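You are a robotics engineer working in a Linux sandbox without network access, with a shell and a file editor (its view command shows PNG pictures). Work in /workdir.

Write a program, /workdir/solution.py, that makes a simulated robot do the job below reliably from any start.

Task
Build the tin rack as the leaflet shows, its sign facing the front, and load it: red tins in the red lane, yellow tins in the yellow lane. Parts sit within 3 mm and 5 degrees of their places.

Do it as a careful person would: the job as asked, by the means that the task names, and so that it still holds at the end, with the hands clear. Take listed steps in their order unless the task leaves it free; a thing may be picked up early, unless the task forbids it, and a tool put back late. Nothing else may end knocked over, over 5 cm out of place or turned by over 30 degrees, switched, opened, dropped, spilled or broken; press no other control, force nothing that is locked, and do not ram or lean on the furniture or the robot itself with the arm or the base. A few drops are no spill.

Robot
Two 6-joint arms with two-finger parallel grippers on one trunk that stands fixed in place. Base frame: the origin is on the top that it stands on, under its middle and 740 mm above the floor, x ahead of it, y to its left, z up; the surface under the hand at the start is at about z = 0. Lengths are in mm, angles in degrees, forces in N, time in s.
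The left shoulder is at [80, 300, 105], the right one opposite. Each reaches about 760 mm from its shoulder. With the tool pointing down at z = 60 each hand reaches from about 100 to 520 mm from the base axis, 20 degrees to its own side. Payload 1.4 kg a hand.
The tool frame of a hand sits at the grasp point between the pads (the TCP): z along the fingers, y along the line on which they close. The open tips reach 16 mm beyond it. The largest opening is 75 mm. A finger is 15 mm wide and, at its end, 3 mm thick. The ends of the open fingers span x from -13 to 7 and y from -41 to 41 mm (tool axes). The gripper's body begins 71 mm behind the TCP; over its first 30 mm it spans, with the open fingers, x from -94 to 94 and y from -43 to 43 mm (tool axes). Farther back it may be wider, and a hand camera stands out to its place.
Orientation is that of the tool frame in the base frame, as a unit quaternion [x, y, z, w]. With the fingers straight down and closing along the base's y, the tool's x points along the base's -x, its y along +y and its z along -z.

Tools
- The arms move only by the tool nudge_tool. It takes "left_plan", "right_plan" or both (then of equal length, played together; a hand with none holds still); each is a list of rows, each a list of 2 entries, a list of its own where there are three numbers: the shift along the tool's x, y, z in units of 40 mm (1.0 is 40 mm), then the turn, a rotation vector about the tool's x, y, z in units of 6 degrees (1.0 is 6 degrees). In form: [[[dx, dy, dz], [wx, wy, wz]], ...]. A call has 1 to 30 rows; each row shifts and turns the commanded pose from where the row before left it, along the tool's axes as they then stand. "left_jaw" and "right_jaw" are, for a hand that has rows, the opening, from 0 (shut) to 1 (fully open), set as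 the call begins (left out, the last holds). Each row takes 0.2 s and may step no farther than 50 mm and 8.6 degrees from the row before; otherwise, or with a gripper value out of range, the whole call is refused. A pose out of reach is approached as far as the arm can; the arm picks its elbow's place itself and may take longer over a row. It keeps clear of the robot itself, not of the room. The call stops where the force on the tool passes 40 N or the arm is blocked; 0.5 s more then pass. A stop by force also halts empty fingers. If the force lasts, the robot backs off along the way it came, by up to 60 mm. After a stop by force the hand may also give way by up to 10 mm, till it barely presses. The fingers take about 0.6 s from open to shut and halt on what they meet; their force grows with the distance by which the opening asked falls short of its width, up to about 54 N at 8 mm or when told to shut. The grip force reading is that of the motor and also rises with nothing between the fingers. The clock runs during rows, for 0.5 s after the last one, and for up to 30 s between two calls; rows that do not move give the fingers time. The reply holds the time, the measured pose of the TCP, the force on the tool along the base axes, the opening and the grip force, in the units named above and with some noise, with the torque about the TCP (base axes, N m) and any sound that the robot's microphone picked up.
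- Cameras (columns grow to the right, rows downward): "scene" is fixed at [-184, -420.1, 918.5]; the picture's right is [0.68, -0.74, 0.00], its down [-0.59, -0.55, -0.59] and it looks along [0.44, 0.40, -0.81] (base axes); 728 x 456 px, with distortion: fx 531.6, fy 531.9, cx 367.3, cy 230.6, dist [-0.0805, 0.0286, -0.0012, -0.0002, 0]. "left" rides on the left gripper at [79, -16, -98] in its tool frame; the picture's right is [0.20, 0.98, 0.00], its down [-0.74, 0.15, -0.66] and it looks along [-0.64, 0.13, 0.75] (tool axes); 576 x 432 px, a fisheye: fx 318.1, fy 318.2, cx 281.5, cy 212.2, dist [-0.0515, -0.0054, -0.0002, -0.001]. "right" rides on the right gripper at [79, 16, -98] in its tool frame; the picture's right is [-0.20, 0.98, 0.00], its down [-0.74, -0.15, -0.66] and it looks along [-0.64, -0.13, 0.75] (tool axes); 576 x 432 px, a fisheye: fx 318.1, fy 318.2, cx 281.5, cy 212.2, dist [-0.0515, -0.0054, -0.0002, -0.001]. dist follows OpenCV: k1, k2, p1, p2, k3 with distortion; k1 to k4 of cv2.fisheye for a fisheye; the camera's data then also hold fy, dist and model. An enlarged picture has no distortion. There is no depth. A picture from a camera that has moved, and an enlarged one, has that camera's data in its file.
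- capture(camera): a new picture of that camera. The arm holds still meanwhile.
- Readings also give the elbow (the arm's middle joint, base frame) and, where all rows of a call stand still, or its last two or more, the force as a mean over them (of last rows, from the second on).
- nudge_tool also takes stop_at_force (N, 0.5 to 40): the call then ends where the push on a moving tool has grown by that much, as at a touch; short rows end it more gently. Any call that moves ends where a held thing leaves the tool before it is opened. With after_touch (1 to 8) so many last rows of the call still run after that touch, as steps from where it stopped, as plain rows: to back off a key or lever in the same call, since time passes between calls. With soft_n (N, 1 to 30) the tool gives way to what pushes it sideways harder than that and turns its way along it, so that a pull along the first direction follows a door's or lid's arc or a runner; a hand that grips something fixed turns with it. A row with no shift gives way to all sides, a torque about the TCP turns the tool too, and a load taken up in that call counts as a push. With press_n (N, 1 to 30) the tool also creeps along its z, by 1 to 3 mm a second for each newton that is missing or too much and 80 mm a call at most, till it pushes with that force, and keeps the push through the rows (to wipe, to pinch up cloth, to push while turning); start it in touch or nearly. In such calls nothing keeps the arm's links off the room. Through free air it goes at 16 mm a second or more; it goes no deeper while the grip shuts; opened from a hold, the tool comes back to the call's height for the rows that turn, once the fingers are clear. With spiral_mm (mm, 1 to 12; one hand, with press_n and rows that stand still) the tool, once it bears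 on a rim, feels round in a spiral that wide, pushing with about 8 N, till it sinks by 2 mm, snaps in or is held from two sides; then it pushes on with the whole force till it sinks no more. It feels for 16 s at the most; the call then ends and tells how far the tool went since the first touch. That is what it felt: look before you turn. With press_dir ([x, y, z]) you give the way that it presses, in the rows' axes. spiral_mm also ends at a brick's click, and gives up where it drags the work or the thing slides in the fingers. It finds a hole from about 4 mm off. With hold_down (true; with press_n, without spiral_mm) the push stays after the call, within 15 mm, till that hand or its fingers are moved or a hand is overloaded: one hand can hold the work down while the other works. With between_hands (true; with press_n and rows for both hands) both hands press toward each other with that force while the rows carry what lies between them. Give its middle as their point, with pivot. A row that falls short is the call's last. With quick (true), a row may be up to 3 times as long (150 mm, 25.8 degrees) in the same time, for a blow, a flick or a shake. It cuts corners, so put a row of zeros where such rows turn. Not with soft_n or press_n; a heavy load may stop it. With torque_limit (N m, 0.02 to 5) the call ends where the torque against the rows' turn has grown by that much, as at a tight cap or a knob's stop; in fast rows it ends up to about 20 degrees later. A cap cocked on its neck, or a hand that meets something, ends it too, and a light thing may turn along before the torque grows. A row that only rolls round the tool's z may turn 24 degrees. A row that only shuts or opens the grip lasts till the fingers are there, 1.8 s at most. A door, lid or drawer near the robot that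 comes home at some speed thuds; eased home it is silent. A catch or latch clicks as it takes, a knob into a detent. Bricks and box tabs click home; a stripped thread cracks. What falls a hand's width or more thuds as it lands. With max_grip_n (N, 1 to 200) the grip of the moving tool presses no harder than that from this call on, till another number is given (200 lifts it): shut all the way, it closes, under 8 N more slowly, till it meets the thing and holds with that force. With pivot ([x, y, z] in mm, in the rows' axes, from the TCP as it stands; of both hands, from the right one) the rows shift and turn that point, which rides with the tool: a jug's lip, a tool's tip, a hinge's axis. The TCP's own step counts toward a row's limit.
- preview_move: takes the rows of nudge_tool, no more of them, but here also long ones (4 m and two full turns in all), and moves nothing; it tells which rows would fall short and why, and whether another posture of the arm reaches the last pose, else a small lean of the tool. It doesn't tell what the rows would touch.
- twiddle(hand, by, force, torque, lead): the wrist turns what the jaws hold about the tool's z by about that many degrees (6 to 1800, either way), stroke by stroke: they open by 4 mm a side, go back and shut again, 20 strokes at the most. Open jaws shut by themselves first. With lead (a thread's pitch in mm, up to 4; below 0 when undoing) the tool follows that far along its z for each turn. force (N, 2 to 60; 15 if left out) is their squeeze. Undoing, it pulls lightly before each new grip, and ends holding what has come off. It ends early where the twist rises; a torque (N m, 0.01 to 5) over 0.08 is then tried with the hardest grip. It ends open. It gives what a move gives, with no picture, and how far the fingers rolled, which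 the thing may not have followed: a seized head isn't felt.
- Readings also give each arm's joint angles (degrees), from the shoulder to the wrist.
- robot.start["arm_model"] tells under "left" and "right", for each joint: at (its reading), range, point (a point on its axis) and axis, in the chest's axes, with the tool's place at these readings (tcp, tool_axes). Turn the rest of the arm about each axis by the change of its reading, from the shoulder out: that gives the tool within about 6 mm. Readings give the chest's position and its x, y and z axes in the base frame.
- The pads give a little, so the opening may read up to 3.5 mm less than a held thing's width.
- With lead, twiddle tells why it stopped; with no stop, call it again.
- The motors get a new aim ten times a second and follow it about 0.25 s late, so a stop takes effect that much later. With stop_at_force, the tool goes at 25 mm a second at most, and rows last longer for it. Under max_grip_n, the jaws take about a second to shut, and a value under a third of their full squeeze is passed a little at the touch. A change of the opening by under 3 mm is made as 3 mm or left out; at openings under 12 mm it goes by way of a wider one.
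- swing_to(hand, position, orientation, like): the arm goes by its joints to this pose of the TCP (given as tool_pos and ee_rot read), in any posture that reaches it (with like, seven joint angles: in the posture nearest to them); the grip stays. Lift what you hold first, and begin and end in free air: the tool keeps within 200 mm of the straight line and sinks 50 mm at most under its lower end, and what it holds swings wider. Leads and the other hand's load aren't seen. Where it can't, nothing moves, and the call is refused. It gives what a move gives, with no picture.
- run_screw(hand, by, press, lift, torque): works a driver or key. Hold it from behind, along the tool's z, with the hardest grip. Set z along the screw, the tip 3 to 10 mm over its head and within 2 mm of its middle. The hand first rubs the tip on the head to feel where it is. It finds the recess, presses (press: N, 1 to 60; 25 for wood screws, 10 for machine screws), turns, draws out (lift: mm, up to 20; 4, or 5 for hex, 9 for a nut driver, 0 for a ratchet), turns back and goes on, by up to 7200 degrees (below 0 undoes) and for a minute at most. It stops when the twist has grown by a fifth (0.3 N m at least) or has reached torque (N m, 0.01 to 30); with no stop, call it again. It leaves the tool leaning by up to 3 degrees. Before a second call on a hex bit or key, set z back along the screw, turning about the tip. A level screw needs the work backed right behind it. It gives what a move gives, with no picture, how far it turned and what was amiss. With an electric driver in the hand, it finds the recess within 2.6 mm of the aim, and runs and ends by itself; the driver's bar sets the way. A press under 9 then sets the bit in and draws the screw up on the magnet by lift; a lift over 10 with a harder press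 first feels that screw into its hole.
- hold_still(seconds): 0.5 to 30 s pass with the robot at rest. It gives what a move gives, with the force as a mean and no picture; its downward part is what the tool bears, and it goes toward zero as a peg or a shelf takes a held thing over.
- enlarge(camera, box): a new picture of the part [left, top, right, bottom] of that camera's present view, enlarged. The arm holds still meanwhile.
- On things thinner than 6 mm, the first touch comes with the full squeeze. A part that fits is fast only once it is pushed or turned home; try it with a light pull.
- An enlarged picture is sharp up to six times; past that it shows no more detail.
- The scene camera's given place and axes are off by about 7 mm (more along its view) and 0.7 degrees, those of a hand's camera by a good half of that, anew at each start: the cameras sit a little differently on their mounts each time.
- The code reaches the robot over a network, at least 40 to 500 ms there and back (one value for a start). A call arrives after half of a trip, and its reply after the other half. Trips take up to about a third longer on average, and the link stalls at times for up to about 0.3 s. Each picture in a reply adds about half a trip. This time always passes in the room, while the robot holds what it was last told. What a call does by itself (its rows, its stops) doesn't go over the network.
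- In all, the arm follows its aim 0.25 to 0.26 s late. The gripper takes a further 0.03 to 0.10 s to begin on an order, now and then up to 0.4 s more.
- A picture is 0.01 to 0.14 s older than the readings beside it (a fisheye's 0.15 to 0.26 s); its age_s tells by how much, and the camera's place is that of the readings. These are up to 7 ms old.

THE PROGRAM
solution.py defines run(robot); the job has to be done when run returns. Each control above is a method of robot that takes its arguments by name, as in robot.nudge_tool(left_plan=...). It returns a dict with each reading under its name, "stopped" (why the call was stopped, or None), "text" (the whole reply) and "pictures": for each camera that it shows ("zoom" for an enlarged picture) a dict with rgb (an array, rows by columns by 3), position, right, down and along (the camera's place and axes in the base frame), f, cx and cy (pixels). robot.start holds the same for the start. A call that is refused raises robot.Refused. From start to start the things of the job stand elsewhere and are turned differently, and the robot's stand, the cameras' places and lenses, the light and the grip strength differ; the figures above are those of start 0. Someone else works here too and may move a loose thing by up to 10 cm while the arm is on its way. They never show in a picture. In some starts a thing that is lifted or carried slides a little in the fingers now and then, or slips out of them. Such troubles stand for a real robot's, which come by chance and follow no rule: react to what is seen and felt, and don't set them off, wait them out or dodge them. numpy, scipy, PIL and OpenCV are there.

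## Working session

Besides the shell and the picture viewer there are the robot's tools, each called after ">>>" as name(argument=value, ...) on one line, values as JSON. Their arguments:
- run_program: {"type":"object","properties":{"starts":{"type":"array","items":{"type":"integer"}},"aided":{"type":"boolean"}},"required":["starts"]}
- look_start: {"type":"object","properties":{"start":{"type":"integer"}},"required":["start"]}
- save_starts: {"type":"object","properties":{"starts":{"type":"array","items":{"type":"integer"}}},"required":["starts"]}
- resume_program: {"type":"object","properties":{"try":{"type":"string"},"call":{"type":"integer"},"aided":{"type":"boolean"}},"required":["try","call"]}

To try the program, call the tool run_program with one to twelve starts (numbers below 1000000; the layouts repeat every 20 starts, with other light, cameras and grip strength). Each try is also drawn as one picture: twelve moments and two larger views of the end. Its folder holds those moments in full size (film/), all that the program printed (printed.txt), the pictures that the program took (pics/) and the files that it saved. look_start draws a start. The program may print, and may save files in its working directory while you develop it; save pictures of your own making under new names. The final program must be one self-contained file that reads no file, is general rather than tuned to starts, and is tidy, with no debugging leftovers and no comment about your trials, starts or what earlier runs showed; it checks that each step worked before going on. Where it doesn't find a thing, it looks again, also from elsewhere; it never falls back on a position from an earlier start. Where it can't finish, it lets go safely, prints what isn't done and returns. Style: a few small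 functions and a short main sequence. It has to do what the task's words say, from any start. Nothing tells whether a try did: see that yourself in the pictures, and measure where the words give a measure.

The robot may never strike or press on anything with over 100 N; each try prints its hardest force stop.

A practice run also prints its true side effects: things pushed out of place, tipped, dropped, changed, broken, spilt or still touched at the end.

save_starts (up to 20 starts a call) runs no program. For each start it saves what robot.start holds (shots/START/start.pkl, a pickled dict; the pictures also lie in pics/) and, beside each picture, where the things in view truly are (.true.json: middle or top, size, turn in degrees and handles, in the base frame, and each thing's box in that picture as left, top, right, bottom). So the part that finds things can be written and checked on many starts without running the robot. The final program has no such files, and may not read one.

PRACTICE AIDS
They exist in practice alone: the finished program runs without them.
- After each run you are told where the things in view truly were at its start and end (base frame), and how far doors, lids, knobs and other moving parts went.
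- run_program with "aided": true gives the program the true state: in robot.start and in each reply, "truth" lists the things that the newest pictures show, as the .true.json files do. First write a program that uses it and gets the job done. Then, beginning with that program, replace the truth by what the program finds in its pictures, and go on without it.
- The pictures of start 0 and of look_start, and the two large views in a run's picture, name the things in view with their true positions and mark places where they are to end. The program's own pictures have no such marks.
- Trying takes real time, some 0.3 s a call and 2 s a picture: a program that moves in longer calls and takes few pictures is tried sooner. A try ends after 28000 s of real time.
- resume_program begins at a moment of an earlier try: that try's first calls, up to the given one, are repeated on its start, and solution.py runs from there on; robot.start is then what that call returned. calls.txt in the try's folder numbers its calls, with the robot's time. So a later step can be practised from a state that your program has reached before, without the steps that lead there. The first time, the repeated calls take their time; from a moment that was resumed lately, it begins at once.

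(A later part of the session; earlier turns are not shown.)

```bash
cd /workdir; cat src/g_look.py src/i_job.py
```

```text
# ---------------------------------------------------------------- finding things

ON_TABLE, NUDGED, LYING = (8, 8, 0.2, 0.05, 0.05, 4), (6, 6, 3, 3, 3, 5), (7, 7, 1, 0.01, 0.5, 5)
TWO_WAYS = [np.eye(4), turn(Z, 180)]

# How a thing shows from above: coloured patches at a level, the least share of its edges that must match,
# the ways round that it may lie, and the heights at which it may rest, each with its doubts.
Looks = namedtuple("Looks", "patches level least ways rests")
LOOKS = {BASE: Looks([(0, 200, 244)], TOP, 0.86, TWO_WAYS + [turn(Z, yaw) @ shift(y=-18) for yaw in (90, 270)],
                     [(0, ON_TABLE), (12, (10, 10, 8, 5, 5, 5))]),
         KIT: Looks([(-23, 196, 12), (23, 196, 12)], 38, 0.76, [way @ shift(y=46) for way in TWO_WAYS],
                    [(0, ON_TABLE)]),
         RAMP: Looks([(0, 152, 36)], 24, 0.8, TWO_WAYS, [(4, (7, 7, 5, 3, 3, 5)), (TOP, (7, 7, 8, 8, 6, 5))]),
         **{tin: Looks([(0, 64, 52)], 42, 0.8, [np.eye(4)],
                       [(36, LYING), (TIN_R, LYING), (60, (7, 7, 12, 0.01, 8, 5))]) for tin in TINS.values()}}
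TABLE_VIEWS = [(330, -200), (300, -380), (500, -330), (220, -150), (300, 60), (300, 300)]


def look_at(arm, point, distance, swing=0.0, steep=15.0):
    bearing = own_bearing(arm, point) + swing
    for spread, margin, share in ((20, 40, 1), (35, 25, 0.9), (70, 25, 0.8), (180, 20, 0.7)):
        for _, q in vantages(arm, point, share * distance, bearing, steep, spread, margin):
            return travel(arm, q, opening=75)
    raise Mishap("no view of that place")


def own_bearing(arm, point):
    return np.degrees(np.arctan2(*(point - SHOULDER[arm.side])[1::-1]))


def locate(part, picture, guesses, grace=0.0):
    """Take the best fit from some guesses (pose, doubts) for a part, if it is a good one."""
    world, fits, before = part.world, [], (part.parent, part.anchor, part.world.x.copy(), part.world.P.copy())
    for guess in guesses:
        part.put(*guess)
        fits.append(world.measure(part, picture))
    fit, (T, sigmas) = max(zip(fits, guesses), key=lambda option: merit(option[0]))
    part.known = sound(fit, LOOKS[part.shape].least - grace) and fit.cover > 0.75
    if part.known:
        part.put(T, np.multiply(sigmas, (5, 5, 1, 1, 1, 3)))
        world.learn(picture.eye, part, fit)
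    else:
        part.parent, part.anchor, world.x, world.P = before
    return part.known


def spot(parts, picture):
    """Find in one picture as many as show of some like parts that aren't known yet."""
    arm, world, shape = picture.eye, parts[0].world, parts[0].shape
    looks = LOOKS[shape]
    rests = looks.rests if world.troubles else looks.rests[:1]
    for T in sightings(picture, arm.camera(), world.blockers(arm), shape.colour, looks.patches, looks.level):
        missing = [part for part in parts if not part.known]
        taken = [part for part in world.parts if part.known and part.shape is shape]
        on_leaflet = T[0, 3] > 500 and T[1, 3] > world.base.pose()[1, 3] - 215
        if missing and not on_leaflet and all(np.linalg.norm((part.pose() - T)[:2, 3]) > 30 for part in taken):
            guesses = [(T @ shift(z=level) @ way, sigmas) for level, sigmas in rests for way in looks.ways]
            locate(missing[0], picture, guesses)


def views(world, places, arm=None):
    """Pictures of the places from above, then again from other sides."""
    for swing, place in product((0, 50, -50), places):
        point, free = np.array([*place, 20.0]), [one for one in world.arms if not one.load]
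        eye = arm or min(free, key=lambda one: np.linalg.norm(point - SHOULDER[one.side]))
        with suppress(Mishap):
            make_way(eye.other, point)
            look_at(eye, point, 400, swing)
            yield eye.snap()


def search(arm, groups, places):
    """Look round till all parts of the groups are found."""
    for picture in views(arm.world, places, arm):
        for parts in groups:
            if not all(part.known for part in parts):
                spot(parts, picture)
        if all(part.known for parts in groups for part in parts):
            return
    raise Mishap("not all the parts are found")


def study(arm, part, swings, distance=340.0):
    """Look at a part from several sides, which also tells the arm's errors."""
    for swing in swings:
        with suppress(Mishap):
            make_way(arm.other, part.pose()[:3, 3])
            look_at(arm, part.pose()[:3, 3], distance, swing, 28)
            arm.world.see(part, arm.snap())


def tell_ends(arm, ramp):
    """From above a ramp looks much the same either way round, so look at it from its side."""
    T = ramp.pose()
    make_way(arm.other, T[:3, 3])
    look_at(arm, T[:3, 3], 280, np.clip((heading(T) - own_bearing(arm, T[:3, 3])) % 180 - 90, -65, 65), 45)
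    middle, normal = shift(z=(RAMP_LOW + RAMP_HIGH) / 2), np.array([-SLOPE, 0, 1]) / np.hypot(SLOPE, 1)
    guesses = [(T @ middle @ turn(normal, yaw) @ inv(middle), (4, 4, 4, 2, 3, 3)) for yaw in (0, 180)]
    if not locate(ramp, arm.snap(), guesses, 0.06 * min(arm.world.troubles, 3)):
        raise Mishap("the ramp is not where it was")
    log("NOTE ends", round(wrap(heading(ramp.pose()) - heading(T))), vector_of(inv(turn(Z, heading(ramp.pose()))) @ ramp.pose())[2:5])


def make_way(arm, *points):
    """Take an arm out to its own side, if it is near one of the points."""
    side = np.sign(SHOULDER[arm.side][1])
    out = max([300] + [side * point[1] + 230 for point in points])
    if side * arm.pose()[1, 3] < out - 20:
        travel(arm, arm.nearest(shift(340, side * out, 170) @ DOWN))


def find_carrier(part, picture):
    """Find the base or the parts board, with all that stands in it, within a hand's width of where it was."""
    world, eye, whole = part.world, picture.eye, Shape(part.shape.name)
    pieces = [part] + part.contents
    for piece in pieces:
        whole.add(piece.shape, inv(part.pose()) @ piece.pose())
    cov, solids = np.diag(np.square((14, 14, 2, 0.4, 0.4, 4))), world.blockers(eye, *pieces)
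    fits = []
    for offset in sorted(product(range(-80, 81, 40), repeat=2), key=np.linalg.norm):
        if not any(sound(fit, 0.85) for fit in fits):
            fits.append(fit_shape(picture, whole, inv(eye.camera()) @ part.pose() @ shift(*offset), cov, solids))
    fit = max(fits, key=merit)
    if sound(fit, 0.6):
        T = eye.camera() @ fit.pose
        part.put(shift(*T[:2, 3]) @ turn(Z, heading(T)), ON_TABLE)
        world.learn(eye, part, fit)
    return sound(fit, 0.6)


def find_again(part):
    """Look for a part that has gone missing: where it was last, then all over the table."""
    world, last = part.world, part.pose()[:2, 3]
    places = [last] + sorted(np.array(TABLE_VIEWS), key=lambda place: np.linalg.norm(place - last))[:5]
    for i, picture in enumerate(views(world, places)):
        if i % len(places) == 0:
            if part.parent is world.kit:
                find_carrier(world.kit, picture)
            upright = part is world.base or part.parent is world.kit
            part.known = world.see(part, picture, least=0.7, doubts=[ON_TABLE if upright else NUDGED])
            if not part.known and part.contents:
                part.known = find_carrier(part, picture)
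        if not part.known and part.shape in LOOKS:
            spot([part], picture)
        if part.known:
            return bound_table(world)
    raise Mishap(f"the {part.shape.name} can't be found")


def bound_table(world):
    """The leaflet stands somewhere behind the base and the red tins, and a basket beyond the parts board."""
    backs = [part.pose()[0, 3] + 50 for part in world.parts if part.shape is TINS["red"]]
    world.leaflet[0] = max(world.leaflet[0], world.base.pose()[0, 3] + 130, *backs)
    basket = apply(world.kit.pose(), corners((-200, 200), (165, 500), (0, 100)))
    world.surroundings = standing_things(world.leaflet) + [hull(basket)]


def survey(world):
    """Find the base and all the parts."""
    left, right = world.arms
    for arm in world.arms:
        world.see(arm, arm.lens)
        arm.line(arm.pose() @ shift(60, 0, -35), 30)
    base, kit = Part(world, BASE), Part(world, KIT)
    world.base, world.kit = base, kit
    search(left, [[base]], [(320, 60), (330, -10), (330, 130)])
    study(left, base, (40, -40))
    search(left, [[kit]], [(x, base.pose()[1, 3] + y) for x, y in ((330, 290), (290, 260), (370, 320))])
    study(left, kit, (45,), 380)
    kit.shape, plates = BARE_BOARD, [Part(world, shape) for shape, _ in PLATES]
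    for plate, (_, y) in zip(plates, PLATES):
        plate.put(kit.pose() @ shift(0, y, BOARD), (0.7, 0.3, 0.1, 0.3, 0.05, 0.2), kit)
    study(right, base, (0, -40, 40))
    ramps = [Part(world, RAMP) for _ in range(2)]
    reds, yellows = ([Part(world, TINS[colour]) for _ in range(3)] for colour in ("red", "yellow"))
    search(right, [reds, yellows, ramps], TABLE_VIEWS[:4])
    world.leaflet = [450, base.pose()[1, 3]]
    bound_table(world)
    return ramps, plates[3:], plates[1:3], plates[0], reds, yellows


# ---------------------------------------------------------------- the job

ALONG = turn(Z, 90)
Step = namedtuple("Step", "arm part home seats")


def snug_step(arm, part, home, depth, rests=()):
    return Step(arm, part, home, [Seat(home, 0, depth)] + list(rests))


def tin_step(arm, tin, x, k):
    """Tin number k of a lane is let go a little uphill of where it will come to rest."""
    middle = TOP - 5 + (RAMP_LOW + RAMP_HIGH) / 2 + TIN_R * np.hypot(1, SLOPE)
    on_ramp = lambda y: shift(x, y, middle + SLOPE * (y - RAMP_Y))
    y = WALL_Y - NOTCH + 3 + TIN_R + k * 2 * TIN_R / np.hypot(1, SLOPE)
    releases = product([6.5], (0, 5, 10, 15, 20), [16]) if k == 2 else product((14, 22, 32), (0, 10), [1])
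    depth = lambda y: TOP - 8 + np.interp(y - WALL_Y, (-66, 74), (LOW, HIGH)) + TIN_R - on_ramp(y)[2, 3]
    seats = [Seat(shift(z=high) @ on_ramp(y + spare) @ turn(X, roll), spare / 150, depth(y + spare) - high)
             for spare, roll, high in releases]
    return Step(arm, tin, on_ramp(y), seats)


def leaflet(world, ramps, walls, bars, sign, reds, yellows):
    """The steps in the leaflet's order, with the parts' places in the base's frame."""
    left, right = world.arms
    rests = [Seat(shift(60, 0, TOP) @ turn(Z, yaw), 0.6 if 45 <= yaw <= 90 else 0.85)
             for yaw in (50, 65, 120, 135, -50, -65, -120, -135, 30, 150, -30, -150)]
    steps = [snug_step(right, ramp, shift(x, RAMP_Y, TOP - 5) @ ALONG, 5, rests) for ramp, x in zip(ramps, (-40, 40))]
    steps += [snug_step(left, wall, shift(x, WALL_Y, TOP - 8) @ ALONG, 8) for wall, x in zip(walls, (-PITCH, 0, PITCH))]
    steps += [snug_step(left, bar, shift(0, WALL_Y + y, TOP - 8 + top - 28), 28)
              for bar, y, top in zip(bars[::-1], (NOTCH, -NOTCH), (HIGH, LOW))]
    steps += [snug_step(left, sign, shift(0, SIGN_Y, TOP - 8), 8)]
    return steps + [tin_step(right, tin, x, k) for tins, x in ((reds, -40), (yellows, 40))
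                    for k, tin in enumerate(sorted(tins, key=lambda tin: -tin.pose()[0, 3]))]


def turning_way(base, yaw, z, arm, tool):
    """The room to spare, and the poses by which the base is carried at a height, turned by yaw and set down."""
    start, obstacles = base.pose(), Obstacles(arm, [base, arm.other], floor=-99)
    here, homes = start[:2, 3], corners(range(285, 335, 15), start[1, 3] + np.arange(-100, 101, 5), [0])[:, :2]
    at = lambda place, height, share: shift(*place, height) @ turn(Z, heading(start) + share * yaw)

    def room(way, enough=7):
        reach = min(room_of(arm.joints(T @ tool)) for T in way) - 4
        return min(2 * reach, min(obstacles.gap(T, BASE.rim) for T in way) - 7, enough) if reach > 0 else reach - 99

    def way_over(spot):
        way = [at(place, z, 0) for place in np.linspace(here, spot, 6)]
        way += [at(spot, z, share) for share in np.linspace(0, 1, 13)]
        return way + [at(place, z, 1) for place in np.linspace(spot, home, 6)]

    home = max(homes, key=lambda place: room([at(place, 0, 1)], 25) - abs(place[0] - 300) / 8 - abs(place[1] - 50) / 50)
    spots = product(range(200, 310, 20), home[1] + np.arange(-70, 71, 10))
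    spot = max(spots, key=lambda place: room(way_over(place)[::3], 25))
    way = way_over(spot) + [at(home, height, 1) for height in np.linspace(z, -2, 5)]
    return room(way) - (z - 26) / 12, way, arm, tool


def turn_base(base):
    """Take the bare base by its middle rib and turn its front toward the robot, by a quarter turn or so at most."""
    wanted, options = wrap(-90 - heading(base.pose())), []
    tools = [shift(z=TOP + 10) @ turn(Z, side) @ DOWN for side in (90, -90)]
    for yaw in (wanted, 0.87 * wanted) if abs(wanted) < 110 else (wanted / 2, wanted / 2 - 180 * np.sign(wanted)):
        if not options or max(options, key=first)[0] < -1.5:
            options += [turning_way(base, yaw, *how) for how in product((26, 38, 55, 75), base.world.arms, tools)]
    room, way, arm, tool = max(options, key=first)
    log("turn", round(room, 1), round(heading(way[-1])), way[8][:3, 3], way[-1][:3, 3], arm.side)
    if room < -7:
        raise Mishap("there is no room to turn the base")
    make_way(arm.other, base.pose()[:3, 3], way[8][:3, 3])
    pick(base, Grip(1, arm, np.eye(4), tool, None), way[0][2, 3] - base.pose()[2, 3])
    path = [arm.nearest(T @ inv(base.pose()) @ arm.pose()) for T in way[:1] * 4 + way]
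    for i in range(0, len(path), 5):
        arm.swing(path[i:i + 5], touching=i + 5 >= len(path))
        log("base", vector_of(base.pose()), arm.sag)
    check_grip(arm, base)
    let_go(arm, base)
    base.put(way[-1] @ shift(z=2), ON_TABLE)
    base.known = False


def askew(base):
    return abs(wrap(heading(base.pose()) + 90)) > 22 or base.points()[:, 2].max() > TOP + 5.5


def guess_landing(step):
    """A part that was lost just over its seat, or over the place it came from, has most likely dropped in there."""
    part, base = step.part, step.part.world.base
    if part.origin and not part.parent:
        for T, parent in (part.origin[1:], (base.pose() @ step.home, base)):
            if misfit(part, T)[0] < 20:
                part.put(T, (4, 1, 1, 1, 1, 1), parent)


def at_home(step):
    across, up = misfit(step.part, step.part.world.base.pose() @ step.home)
    log("home?", step.part.known, vector_of(inv(step.part.world.base.pose() @ step.home) @ step.part.pose()), round(across, 1), round(up, 1))
    loose = step.part.shape.round
    return step.part.parent is step.part.world.base and across < (12 if loose else 6) and up < (5 if loose else 2.7)


def look_over(world, parts, swing=0):
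    """Measure some parts of the rack with both cameras."""
    base = world.base
    for arm in world.arms:
        look_at(arm, apply(base.pose(), (0, 0, 45)), 380, swing * np.sign(SHOULDER[arm.side][1]), 45)
    pictures = [arm.snap(np.vstack([part.points() for part in [base] + base.contents])) for arm in world.arms]
    world.see(base, *pictures, doubts=[(3, 3, 0, 0, 0, 2)])
    for part in parts:
        part.doubt((0.5, 1, 3, 2, 1.5, 0.5))
    return all([world.see(part, *pictures, least=0.7, doubts=[NUDGED]) for part in parts])


def second_look(step):
    """Before a part that seems to sit wrong is touched again, measure it afresh from other sides."""
    part, base = step.part, step.part.world.base
    part.put(base.pose() @ step.home, (2, 0.3, 0.3, 0.3, 0.3, 0.3), base)
    part.known = False
    part.known = look_over(part.world, [part])
    log("NOTE second look", part.known)


def bring(step):
    """Take the step's part, unless a hand has it already, put it down and see where it has come to rest."""
    part, world = step.part, step.part.world
    if part.parent in world.arms:
        grip = held_grip(part, step.seats)
        if grip.ease < -0.8 or world.troubles % 4 == 3:
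            return put_back(grip.arm)
        watch(part, grip)
    else:
        if part.shape is RAMP:
            tell_ends(step.arm, part)
        worthwhile = [seat for seat in step.seats if seat.depth or misfit(part, world.base.pose() @ seat.pose)[0] > 30]
        grip = choose_grip(step.arm, part, worthwhile)
        watch(part, grip)
        pick(part, grip)
    arm = grip.arm
    place(arm, part, grip.seat)
    if part.shape.round:
        part.put(world.base.pose() @ step.home, (1.5, 2, 1, 0.01, 1, 1), world.base)
    if grip.seat.depth:
        part.known = behold(arm, part, [NUDGED])
        if not (part.shape.round or part.known and at_home(step)):
            second_look(step)
    else:
        part.put(world.base.pose() @ grip.seat.pose, (2, 2, 0.3, 0.2, 0.2, 1), world.base)


def back_off(world):
    """Note any load that is lost, and raise any hand that is close to something."""
    for arm in world.arms:
        if arm.load:
            with suppress(Mishap):
                check_grip(arm, arm.load)
        obstacles = Obstacles(arm)
        rise = 0 if world.base.known else 115 - apply(arm.pose(), obstacles.points)[:, 2].min()
        if rise > 0 or obstacles.gap(arm.pose()) < 12:
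            arm.line(shift(z=max(rise, 30)) @ arm.pose())


def untangle(world):
    """Take empty hands to their own sides."""
    for arm in world.arms * 2:
        if not arm.load:
            with suppress(Mishap):
                make_way(arm)


def advance(step):
    """Do the next thing that the step needs. True once its part is seen in its place."""
    part, base = step.part, step.part.world.base
    if base.parent:
        put_back(base.parent)
    elif not base.known:
        find_again(base)
    elif askew(base) and not base.contents:
        turn_base(base)
    elif not part.known:
        guess_landing(step)
        find_again(part)
    elif at_home(step):
        return True
    else:
        bring(step)
    return False


def do(step):
    """Work on a step till its part is seen in its place, starting over after each mishap."""
    world, troubled = step.part.world, None
    world.troubles = 0
    for _ in range(16):
        try:
            if troubled:
                back_off(world)
            if troubled and world.troubles % 2 == 0:
                untangle(world)
            if advance(step):
                return
            troubled = None
        except (Mishap, world.robot.Refused) as mishap:
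            log("MISHAP", mishap); trouble(step, mishap)
            world.troubles, troubled = world.troubles + 1, mishap
    raise Mishap(troubled or f"the {step.part.shape.name} doesn't stay in its place")


def press(step):
    """Press a bar down with shut fingers, over the wall where it stands highest."""
    arm, bar = step.arm, step.part
    rise = lambda x: apply(inv(bar.world.base.pose() @ step.home) @ bar.pose(), (x, 0, 0))[2] - abs(x) / 40
    top = bar.pose() @ shift(max((-PITCH, 0, PITCH), key=rise), 0, 36)
    make_way(arm.other, top[:3, 3])
    obstacles, options = Obstacles(arm, [bar]), []
    for yaw, tilt in product(range(0, 360, 45), range(-30, 31, 10)):
        T = top @ turn(Z, yaw) @ DOWN @ turn(Y, tilt) @ shift(z=-16)
        options.append((ease_of(obstacles, T, hand_shape(0).rim, 20) - abs(tilt) / 100, inv(bar.pose()) @ T))
    tool = max(options, key=first)[1]
    way = lambda: [arm.nearest(shift(z=height) @ bar.pose() @ tool) for height in np.arange(15, -26, -2.5)]
    travel(arm, way()[0], opening=0)
    bar.world.see(bar, arm.snap())
    arm.line(shift(z=15) @ bar.pose() @ tool)
    lower(arm, way())
    log("pressed", vector_of(inv(bar.pose() @ tool) @ arm.pose()))
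    arm.line(shift(z=40) @ arm.pose())
    bar.put(bar.world.base.pose() @ step.home, (0.5, 1, 3, 2, 1.5, 0.5), bar.world.base)


def secure(steps):
    """Loading may lever a wall up, and a bar with it. Check the bars, and press them home if need be."""
    world = steps[0].part.world
    for swing in (0, 25, -25, 10, -10):
        with suppress(Mishap):
            if look_over(world, built(world, BAR), swing):
                high = [step for step in steps if step.part.shape is BAR and not at_home(step)]
                if not high:
                    return
                press(high[-1])
    raise Mishap("the cross bars are not seen to sit right")


def withdraw(world):
    """Put back whatever is still held and take the hands clear."""
    for arm in world.arms * 2:
        with suppress(Mishap, world.robot.Refused):
            back_off(world)
            if arm.load:
                put_back(arm)
            travel(arm, arm.park)


def run(robot):
    world, undone = World(robot), ["everything"]
    try:
        steps = leaflet(world, *survey(world))
        undone = [step.part.shape.name for step in steps] + ["the last check"]
        for step in steps:
            do(step)
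            undone.pop(0)
        secure(steps)
        print("The rack is built and loaded.")
    except (Mishap, robot.Refused) as mishap:
        print(f"Stopped because {mishap}. Not done: {', '.join(undone)}.")
    withdraw(world)
```

```bash
cd /workdir; cat src/h_grip.py; cat devrun.py
```

```text
# ---------------------------------------------------------------- taking and placing

UPRIGHT = [np.eye(4)]
LEANING = [shift(z=17) @ turn(X, lean) @ shift(z=abs(lean) / 4 - 17) for lean in (0, -8, 8, -16, 16)]
ROLLED = [turn(Z, yaw) @ turn(X, roll) for yaw in (0, 180) for roll in range(-30, 31, 10)]

# Where along a part the fingers may go, how high their tips stay and which turns of the part serve as well;
# how high it may stand and still count as in; how far its leading corner is tilted, sunk and pushed along.
Handling = namedtuple("Handling", "offsets tips twins slack dip bite push")
HANDLING = {WALL: Handling((5, -10, 20), 25, UPRIGHT, 4, 3, 7.5, 4),
            RAMP: Handling((12, 25, 0), 8.5, LEANING, 3, 0, 5, 0),
            BAR: Handling((-36, -26, -16, 16, 26, 36), 15, TWO_WAYS, 5, 0, 8, 0),
            SIGN: Handling((-36, -26, -16, 16, 26, 36), 15, UPRIGHT, 4, 5, 7.5, 4.5),
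            **{tin: Handling((0, -6, 6, -12, 12), -17, ROLLED, 14, 12, 8, 5.5) for tin in TINS.values()}}
SLID = (5, 0, 10, 0, 4, 0), (10, 0, 15, 0, 20, 0)
PECKS = [(0, 0)] + [(1.5 * n * x, 1.2 * n * y) for n in (1, 2) for x, y in ((1, 1), (-1, -1), (1, -1), (-1, 1))]
STRIDE = 4

# A pose in the base's frame where a part may be let go, how deep it lies, and which end goes in first.
Seat = namedtuple("Seat", "pose cost depth end", defaults=(0, 1))
Grip = namedtuple("Grip", "ease arm twin tool seat")


def ease_of(obstacles, T, points, rise):
    """From 0 (just possible) to 1, how well the tool can be at T, rise from there and move along its fingers."""
    room = lambda U: room_of(obstacles.arm.joints(U))
    free = (min(room(T), room(shift(z=rise) @ T), room(T @ shift(z=-55)) + 15) - 3) / 8
    if free < 0:
        return free
    return min(free, (min(obstacles.gap(T @ shift(z=-back), points) for back in (0, 20, 45)) - 0.5) / 4, 1)


def best_seat(obstacles, part, tool, seats):
    """How easy the easiest of the seats is with the tool at this pose on the part, and that seat."""
    points, base = hand_shape(part.shape.thickness + 4.5).rim, part.world.base.pose()
    return max(((ease_of(obstacles, base @ seat.pose @ tool, points, seat.depth + 7) - seat.cost, seat)
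                for seat in seats), key=first)


def grips(arm, part, seats):
    """Merits and grips that suit both where the part is and one of its seats. After a mishap they vary a little."""
    how, points = HANDLING[part.shape], hand_shape(part.shape.thickness + 18).rim
    here, there = Obstacles(arm, [arm.other]), Obstacles(arm, [arm.other, part])
    rng, variety = np.random.default_rng(arm.world.troubles), 0.07 * min(arm.world.troubles, 3)
    awkward = lambda twin: abs(twin[1, 2]) * (2 if part.shape is RAMP else 0.5)
    for x, tilt, side in product(how.offsets, range(-50, 51, 5), (0, 180)):
        height = how.tips + 16 * np.cos(np.radians(tilt)) + (how.tips > 0) * 7 * abs(np.sin(np.radians(tilt)))
        tool = shift(x, 0, height) @ turn(Z, side) @ DOWN @ turn(Y, tilt)
        ease, twin = max(((ease_of(here, part.pose() @ twin @ tool, points, 12) - awkward(twin), twin)
                          for twin in how.twins), key=first)
        if ease > -0.5:
            other, seat = best_seat(there, part, tool, seats)
            cost = abs(tilt) / 100 + abs(x - max(how.offsets[0], 0)) / 100 + variety * rng.random()
            cost += (part.shape in (BAR, SIGN)) * inv(tool)[0, 3] / 300
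            yield min(ease, other) + 0.2 * (ease + other) - cost, Grip(min(ease, other), arm, twin, tool, seat)


def choose_grip(arm, part, seats):
    """The best grip of this arm or, where that is poor, of the other one."""
    options = list(grips(arm, part, seats))
    if not options or max(options, key=first)[1].ease < 0.2:
        options += [(merit - 0.2, grip) for merit, grip in grips(arm.other, part, seats)]
    grip = max(options, key=first, default=(0, None))[1]
    if grip is None or grip.ease < -0.5:
        raise Mishap(f"there is no way to grip the {part.shape.name}")
    log("grip", part.shape.name, round(grip.ease, 2), grip.tool[:3, 3], grip.tool[:3, 2], grip.twin[1, :3], vector_of(grip.seat.pose), grip.arm.side)
    return grip


def held_grip(part, seats):
    """The grip that a hand has on the part now, with the seat that suits it best."""
    arm, tool = part.parent, inv(part.pose()) @ part.parent.pose()
    ease, seat = best_seat(Obstacles(arm, [arm.other]), part, tool, seats)
    return Grip(ease + seat.cost, arm, np.eye(4), tool, seat)


def check_grip(arm, part):
    """The fingers' opening tells whether the part is still between them."""
    if abs(arm.opening + 1 - part.shape.thickness) > 2.6 or arm.opening < 0.8:
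        if part.parent is arm:
            part.put(part.pose(), (3, 3, 8, 3, 3, 3))
        part.known = False
        arm.jaw(min(part.shape.thickness + 22, 73))
        raise Mishap(f"the {part.shape.name} is not between the fingers")


def release(arm, opening):
    arm.jaw(opening)
    arm.line(arm.pose() @ shift(z=-55))


def approach(part, grip):
    """Bring the open fingers round the part, looking on the way in that it is still there."""
    world, arm = part.world, grip.arm
    goal = lambda back: part.pose() @ grip.twin @ grip.tool @ shift(z=-back)
    travel(arm, arm.nearest(goal(60)), opening=min(part.shape.thickness + 22, 73))
    doubts, sure = [] if part.parent is world.kit else [NUDGED], 0.8 - 0.1 * min(world.troubles, 2)
    part.doubt((4 if part.shape.round else 1.5, 1.5, 0.5, 0, 0, 0.5))
    for back, least in ((22, 0.6), (0, 0.5)):
        picture = arm.snap()
        if not (world.see(part, picture, least=least, doubts=doubts) or world.see(part, picture, sure=sure)):
            part.known = False
            raise Mishap(f"the {part.shape.name} is not where it was")
        arm.line(goal(back), 12)


def draw_out(arm, part):
    """Draw a gripped plate up out of the rails of the parts board, or leave it there if it sticks."""
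    start = arm.pose()
    arm.line(shift(z=22) @ start, 12, touching=True)
    log("rise", (arm.pose() - start)[:3, 3])
    if arm.pose()[2, 3] < start[2, 3] + 12:
        arm.line(start, 12, touching=True)
        release(arm, part.shape.thickness + 16)
        arm.world.kit.doubt(ON_TABLE)
        part.known = False
        raise Mishap(f"the {part.shape.name} sticks in its rails")


def pick(part, grip, lift=50):
    """Take the part and lift it clear."""
    arm = grip.arm
    approach(part, grip)
    arm.jaw(0)
    check_grip(arm, part)
    start = arm.pose()
    off = vector_of(inv(part.pose() @ grip.twin @ grip.tool) @ start) * (1, 0, 1, 0, 1, 0)
    if part.parent is part.world.kit:
        draw_out(arm, part)
    part.origin = start, part.pose(), part.parent
    part.put(arm.pose() @ inv(grip.tool @ pose_of(off)), (2, 0.6, 2, 0.7, 1.5, 0.7), arm)
    arm.line(shift(z=lift) @ start, 12)
    check_grip(arm, part)


def blur_of(lens, camera, shape, T, solids):
    """How unsure, in mm, a picture from that camera pose would leave a shape at T."""
    M = inv(camera) @ T
    others = [(inv(camera) @ U, planes, margin) for U, planes, margin in solids if planes is not shape.solids[0]]
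    edges = seen_edges(lens, shape, M, others)
    J = edge_motion(lens, M, edges)[3] * np.linalg.norm(M[:3, 3]) / 300 if len(edges) else np.zeros((0, 6))
    return np.sqrt(np.trace(inv(J.T @ J + 0.1 * np.eye(6))))


def view_cost(part, grip, T):
    """A function that tells how poorly the free arm, at given joint readings, would watch the part held at T."""
    world, arm, eye, hand = part.world, grip.arm, grip.arm.other, hand_shape(part.shape.thickness)
    working, berth = limbs(arm.side, joints_for(arm.side, T @ grip.tool)[0]), 60 + 20 * min(world.troubles, 3)
    others = [other for other in world.parts if other.known and other is not part]
    solids = [(other.pose(), planes, 0.0) for other in others for planes in other.shape.solids]
    solids += [(T @ grip.tool, planes, 1.5) for planes in hand.solids]
    solids += [(np.eye(4), planes, 0.0) for planes in working]
    ends = [np.vstack([apply(shift(z=z) @ U @ grip.tool, hand.rim) for z in (0, 70)])
            for U in (T, part.pose() @ grip.twin)]
    busy = [hull(np.vstack(ends))] + [hull(points) for points in ends] + working

    def cost(q):
        pose = eye.pose_at(q)
        gaps = [(apply(pose, eye.shape.rim) @ planes[:, :3].T + planes[:, 3]).max(1).min() for planes in busy]
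        if min(gaps[1:]) < berth:
            return 99 + berth - min(gaps[1:])
        hiding = solids + [(pose, planes, 1.5) for planes in hand_shape(75).solids]
        blur = sum(blur_of(eye.lens, pose @ eye.mount, shape, U, hiding)
                   for shape, U in ((part.shape, T), (BASE, world.base.pose())))
        stale = world.troubles > 0 and np.linalg.norm((pose @ eye.mount - eye.camera())[:3, 3]) < 80
        sight = (inv(T) @ pose @ eye.mount)[:3, 3]
        edge_on = (part.shape is SIGN) * max(0, 0.5 + sight[1] / np.linalg.norm(sight))
        return np.log(blur) + max(0, 100 - gaps[0]) / 40 + 0.5 * stale + 3 * edge_on

    return cost


def watch(part, grip):
    """Bring the free hand out of the way, to where its camera will best see the rack and the part over its seat."""
    eye, base = grip.arm.other, part.world.base.pose()
    T = shift(z=grip.seat.depth / 2) @ base @ grip.seat.pose
    if part.shape.round:
        return make_way(eye, T[:3, 3], part.pose()[:3, 3])
    point, cost = apply(base, (0, 0, 45)), view_cost(part, grip, T)
    options = [(cost(eye.q) - 0.15, eye.q)]
    for good, distance, aside in ((0.9, 390, 10), (1.7, 420, 28), (2, 480, 28)):
        if min(options, key=first)[0] > good:
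            views = list(vantages(eye, point, distance, own_bearing(eye, point), 45, 55, 40, aside))
            options += [(cost(q) + extra / 10, q) for extra, q in views[::len(views) // 70 + 1]]
    best = min(options, key=first)[1]
    log("watch", round(np.exp(min(options, key=first)[0]), 2), best)
    if best is not eye.q:
        travel(eye, best, opening=75)


def built(world, *shapes):
    return [part for part in world.base.contents if part.shape in shapes]


def overlook(eye, part, own=False):
    """A picture of the rack and a part, by the hand that handles it or the watching one. It tells where the rack is."""
    world, base = eye.world, eye.world.base
    picture = eye.snap(None if own else np.vstack([base.points(), part.points()]))
    marks = built(world, WALL, BAR) if part.shape.round else built(world, WALL) if part.shape is BAR else []
    seen = [world.see(base, picture, least=0.75) if own else world.see(base, picture, doubts=((3, 3, 0, 0, 0, 2),))]
    seen += [world.see(mark, picture, least=0.7, sure=0.85) for mark in marks]
    if not any(seen) and own == part.shape.round:
        base.known = False
        raise Mishap("the rack is not where it was")
    return picture


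def behold(arm, part, doubts):
    """Measure a part against the rack: a tin by the arm's own camera, other parts by both arms' cameras."""
    eyes = (arm,) if part.shape.round else (arm.other, arm)
    return arm.world.see(part, *[overlook(eye, part, eye is arm) for eye in eyes], doubts=doubts)


def check_held(arm, part):
    check_grip(arm, part)
    part.doubt((1, 0, 1, 0, 0.7, 0))
    if not behold(arm, part, SLID):
        raise Mishap(f"the {part.shape.name} in the hand can't be made out")


def target(part, seat):
    """The seat's pose in the robot's frame; that of a bar or a tin is moved over as far as the walls lean."""
    base = part.world.base.pose()
    tops = [apply(inv(base) @ wall.pose(), (seat.pose[1, 3] - WALL_Y, 0, LOW))[0] for wall in built(part.world, WALL)]
    lean = np.mean(tops) if part.shape is BAR else np.median(tops) if part.shape.round else 0
    return base @ shift(lean) @ seat.pose


def misfit(part, T):
    """How far any point of the part is from where it would be at the pose T: across, and upward."""
    off = part.points() - apply(T, part.shape.rim)
    return np.linalg.norm(off[:, :2], axis=1).max(), off[:, 2].max()


def way_down(arm, part, seat, offset=(0, 0), clearance=6):
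    """Joint readings that take the held part from over its seat to a little below it.

    One corner dips in first and is pushed to its end of the seat; then the part is levelled.
    """
    how, rim, T = HANDLING[part.shape], part.shape.rim, target(part, seat) @ shift(*offset)
    corner = shift(*T[:3, 3]) @ turn(Z, heading(T)) @ shift(*rim[np.argmax(rim @ (seat.end, 0, -10))] * (1, 0, 1))
    tool, inside = inv(corner) @ T @ inv(part.pose()) @ arm.pose(), max(seat.depth - how.bite, 0)
    dip, push, level = seat.end * how.dip, seat.end * how.push, inside if inside > 1 or not seat.depth else -1.5
    short = -5.5 * np.sign(push)
    stages = np.array([(short, seat.depth + clearance, dip), (short, inside, dip), (push, inside, dip),
                       (push, level, 0), (0, level, 0), (0, -1.5, 0)])
    way = [stages[0]]
    for stage in stages[1:]:
        way += list(np.linspace(way[-1], stage, STRIDE * int(abs(stage - way[-1]).max() / 14.4 + 0.99) + 1)[1:])
    return [arm.nearest(corner @ shift(along, 0, height) @ turn(Y, tilt) @ tool) for along, height, tilt in way]


def line_up(arm, part, seat, offset):
    """Hover with the part just over its seat till the cameras agree. Gives the way down from there."""
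    way = way_down(arm, part, seat, offset)
    for _ in range(3):
        arm.hover(way[0])
        check_held(arm, part)
        better = way_down(arm, part, seat, offset)
        change = arm.apart(arm.q, better[0])
        log("change", round(change, 2))
        if change < 0.9 and arm.apart(way[0], better[0]) < 1.2:
            return way
        way = better
        if change < 3:
            break
    arm.hover(way[0])
    return way


def lower(arm, way, trail=2.0):
    """Go down by stages, urging the shoulder on where it trails. Stop where the load is caught."""
    free = arm.upthrust
    for i in range(1, len(way), STRIDE):
        stage, urge = way[i:i + STRIDE], np.zeros(6)
        arm.swing(stage, touching=True)
        while arm.above(stage[-1]) > trail:
            log("lag", round(arm.above(stage[-1]), 1), round(arm.above(arm.aim), 1), round(arm.upthrust - free, 1))
            if arm.above(arm.aim) > 11 or arm.upthrust > free + 6:
                return
            urge[1] += 0.35
            arm.swing([stage[-1] + urge], touching=True)


def let_go(arm, part):
    part.put(part.pose(), (1.5, 1.5, 1.5, 1, 1, 0.7), None if part.shape is BASE else arm.world.base)
    release(arm, part.shape.thickness + (4.5 if part.shape.round else 10))


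def put_back(arm):
    """Lower the load onto the place that it was taken from, and let go."""
    part, (tool, T, parent) = arm.load, arm.load.origin
    sunk = max(0, apply(T, part.shape.rim)[:, 2].min() - apply(tool, arm.load_points())[:, 2].min())
    way = [arm.nearest(shift(z=height) @ tool) for height in np.arange(50 + sunk, -3, -2.5)]
    travel(arm, way[0], 35)
    arm.hover(way[0])
    lower(arm, way)
    part.put(T, (5, 2, 1, 1, 1, 2), parent)
    part.known = False
    arm.jaw(part.shape.thickness + 3)
    release(arm, part.shape.thickness + 12)


def insert(arm, part, seat):
    """Try the seat, each time a little to another side, till the part is seen to be in."""
    slack = HANDLING[part.shape].slack
    for offset in PECKS:
        if held_grip(part, [seat]).ease < -0.8:
            raise Mishap(f"the {part.shape.name} has turned in the fingers")
        for wall in built(arm.world, WALL):
            wall.doubt((0, 0, 0, 0.4, 0, 0))
        way = line_up(arm, part, seat, offset)
        log("entry", offset, vector_of(inv(shift(z=seat.depth) @ target(part, seat)) @ part.pose()), "lean", (inv(arm.world.base.pose() @ seat.pose) @ target(part, seat))[0, 3].round(1))
        lower(arm, way, max(2, slack / 2))
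        log("felt", vector_of(inv(target(part, seat)) @ part.pose()), round(misfit(part, target(part, seat))[1], 1))
        arm.world.base.doubt((0.5, 0.5, 0, 0, 0, 0.2))
        if misfit(part, target(part, seat))[1] < slack + 2:
            check_held(arm, part)
            log("seen", vector_of(inv(target(part, seat)) @ part.pose()), round(misfit(part, target(part, seat))[1], 1))
            if misfit(part, target(part, seat))[1] < slack:
                return
    raise Mishap(f"the {part.shape.name} doesn't go in")


def place(arm, part, seat):
    """Carry the held part to its seat, put it in and let go."""
    over = lambda seat: way_down(arm, part, seat, clearance=25)[0]
    seat = max((seat._replace(end=end) for end in (1, -1)), key=lambda seat: room_of(over(seat)))
    travel(arm, over(seat), 35)
    check_held(arm, part)
    if seat.depth:
        insert(arm, part, seat)
    else:
        arm.swing(way_down(arm, part, seat)[:-STRIDE], touching=True)
    let_go(arm, part)
# ---- development helpers (never in the final file)
import pickle, time
np.set_printoptions(precision=2,suppress=True,linewidth=170)
LOG=open('log.txt','w')
def log(*a): print(*a,file=LOG,flush=True)
def truth_pose(t):
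    n=t['name']; c=np.array(t['centre'],float); yaw=t['yaw']; z0=t['foot_top_z'][0]
    if n=='tin rack base': return BASE, shift(c[0],c[1],z0)@turn(Z,yaw)
    if n=='lane wall': return WALL, shift(c[0],c[1],z0)@turn(Z,yaw+90)
    if n=='cross bar': return BAR, shift(c[0],c[1],z0)@turn(Z,yaw)
    if n=='rack sign': return SIGN, shift(c[0],c[1],z0)@turn(Z,yaw)
    if n=='lane ramp': return RAMP, shift(c[0],c[1],c[2]-16)@turn(Z,yaw+90)
    if n=='tomato paste tin': return TINS['red'], shift(*c)@turn(Z,yaw)
    if n=='chilli paste tin': return TINS['yellow'], shift(*c)@turn(Z,yaw)
    return None,None
_n=[0,None,None,0]
_measure=World.measure
_init=Picture.__init__
def _pinit(self,data,eye):
    _init(self,data,eye); self.data=data
Picture.__init__=_pinit
def _m(self,thing,picture):
    eye=picture.eye; guess,cov=self.expect(eye,thing); bl=self.blockers(eye,thing)
    t0=time.process_time()
    f=_measure(self,thing,picture)
    if _n[1] is not picture:
        _n[0]+=1; _n[1]=picture; _n[3]=0
        im=cv2.resize(picture.data['rgb'][...,::-1],None,fx=1.5,fy=1.5,interpolation=cv2.INTER_CUBIC)
        _n[2]=(255*(im/255.)**0.7).astype(np.uint8)
    e=seen_edges(picture,thing.shape,f.pose,bl)
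    for u,v in picture.project(apply(f.pose,e[:,:3])):
        cv2.circle(_n[2],(int((u+0.5)*24-8),int((v+0.5)*24-8)),9,(0,255,0) if f.share>=0.6 else (0,0,255),-1,cv2.LINE_AA,4)
    cv2.imwrite(f'o{_n[0]:03d}.jpg',_n[2],[1,88])
    pickle.dump(dict(pic=picture.data,name=thing.shape.name,guess=guess,cov=cov,blockers=bl,pose=f.pose,opening=eye.opening),open(f'm{_n[0]:03d}_{_n[3]}.pkl','wb')); _n[3]+=1
    log(f'  o{_n[0]:03d} {eye.side[0]} {thing.shape.name:10s} {f.share:.2f}/{f.support:.2f}/{f.count} d',vector_of(inv(guess)@f.pose),'s',np.sqrt(np.diag(cov)),f'{time.process_time()-t0:.1f}s')
    return f
World.measure=_m
class Spy:
    def __init__(s,robot): s.r=robot; s.n=0; s.spent={}; s.t0=time.time(); s.start=robot.start; s.Refused=robot.Refused
    def __getattr__(s,name):
        f=getattr(s.r,name)
        def call(**k):
            t0=time.time(); r=f(**k); s.n+=1; s.spent[name]=s.spent.get(name,0)+time.time()-t0
            if 'time' in r and name not in('capture','enlarge'): s.last=r
            if 'truth' in r: s.truth=r['truth']
            if name not in('capture','enlarge','preview_move'):
                side='left' if 'left_plan' in k else 'right'
                o={a:(np.round(b,1).tolist() if not isinstance(b,str) else b) for a,b in k.items() if 'plan' not in a}
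                extra=' '.join(l for l in r['text'].split('\n') if l.split(':')[0] not in s.start and 'mean force' not in l and 'joints allow' not in l)
                log(f"#{s.n} {r['time']:.0f}s {side[0]} {len(k.get(side+'_plan',[]))} {o or ''} p",np.array(r[side+'_tool_pos']).round(1),'f',np.array(r.get(side+'_mean force',r[side+'_wrist_force'])).round(),'q',np.array(r[side+'_joint angles'])[[0,1,3,4,5,6]].round().astype(int),'g',r[side+'_finger_gap'],r['stopped'] or '',extra[:300])
            return r
        return call

# ---- checkpoints
import copyreg, os, glob, io
def _shape_named(n,o): return hand_shape(o) if n=='hand' else globals()[n]if n in globals() else TINS[n]
class _P(pickle.Pickler):
    def persistent_id(s,o):
        if isinstance(o,Spy): return ('robot',0)
        if isinstance(o,Shape):
            for n,v in list(globals().items())+list(TINS.items()):
                if v is o: return (n,0)
            return ('hand',75)
def checkpoint(tag,world,state):
    with open(f'ck_{tag}_{world.robot.n}.pkl','wb') as f: _P(f).dump((world,state))
    log('== checkpoint',tag,'call',world.robot.n,'real',round(time.time()-world.robot.t0),{k[:4]:round(v) for k,v in world.robot.spent.items()})
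def restore(path,robot):
    class U(pickle.Unpickler):
        def persistent_load(s,k): return robot if k[0]=='robot' else _shape_named(*k)
        def find_class(s,m,n): return globals()[n] if n in('World','Arm','Part','Picture','Step','Seat') else super().find_class(m,n)
    world,state=U(open(path,'rb')).load()
    for a in world.arms: a.shape=hand_shape(round(a.opening*2)/2)
    return world,state
import sys as _sys, types as _types
_mod=_types.ModuleType('devsol'); _sys.modules['devsol']=_mod
for _c in (World,Arm,Part,Picture): _c.__module__='devsol'; setattr(_mod,_c.__name__,_c)
_st={}
def trouble(step,mishap):
    _st['n']+=1; _st['all']+=1; print('  step',_st['k'],'call',_st['world'].robot.n,mishap)
    checkpoint(f"{_st['k']}m{_st['n']}",_st['world'],(_st['found'],_st['k']))
    if _st['n']>=_st['cfg'].get('mishaps',9): raise KeyboardInterrupt
def run(robot):
    robot=Spy(robot)
    cfg=eval(open('/workdir/cfg.txt').read())
    if cfg.get('resume'):
        path=glob.glob('/workdir/runs/%s*/ck_%s_*.pkl'%cfg['resume'])[0]
        world,(found,k0)=restore(path,robot); world.__dict__.setdefault('leaflet',[450,world.base.pose()[1,3]]); robot.n=int(path.split('_')[-1][:-4])
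        if 'm' in str(cfg['resume'][1]):
            real=advance
            def once(step): globals()['advance']=real; raise Mishap('resumed')
            globals()['advance']=once
    else:
        world=World(robot); found=survey(world); k0=0
        for p in world.parts: log(p.shape.name,vector_of(p.pose()))
    steps=leaflet(world,*found); _st.update(world=world,found=found,cfg=cfg,all=0)
    try:
        for k,step in enumerate(steps):
            if k0<=k<cfg.get('until',99) and k not in cfg.get('skip',()):
                _st.update(k=k,n=0); checkpoint(k,world,(found,k))
                try: do(step)
                except KeyboardInterrupt:
                    back_off(world)
                    if any(a.load for a in world.arms) or _st['all']>=14 or not world.base.known: raise
                    print('SKIPPED step',k)
    except (KeyboardInterrupt,Mishap) as e: print('STOPPED at step',k,e); return
    checkpoint(min(cfg.get('until',99),len(steps)),world,(found,cfg.get('until',99)))
    if 'until' not in cfg:
        try: secure(steps)
        except Mishap as e: print('SECURE',e)
        withdraw(world)
    print('done, real',round(time.time()-robot.t0))
```

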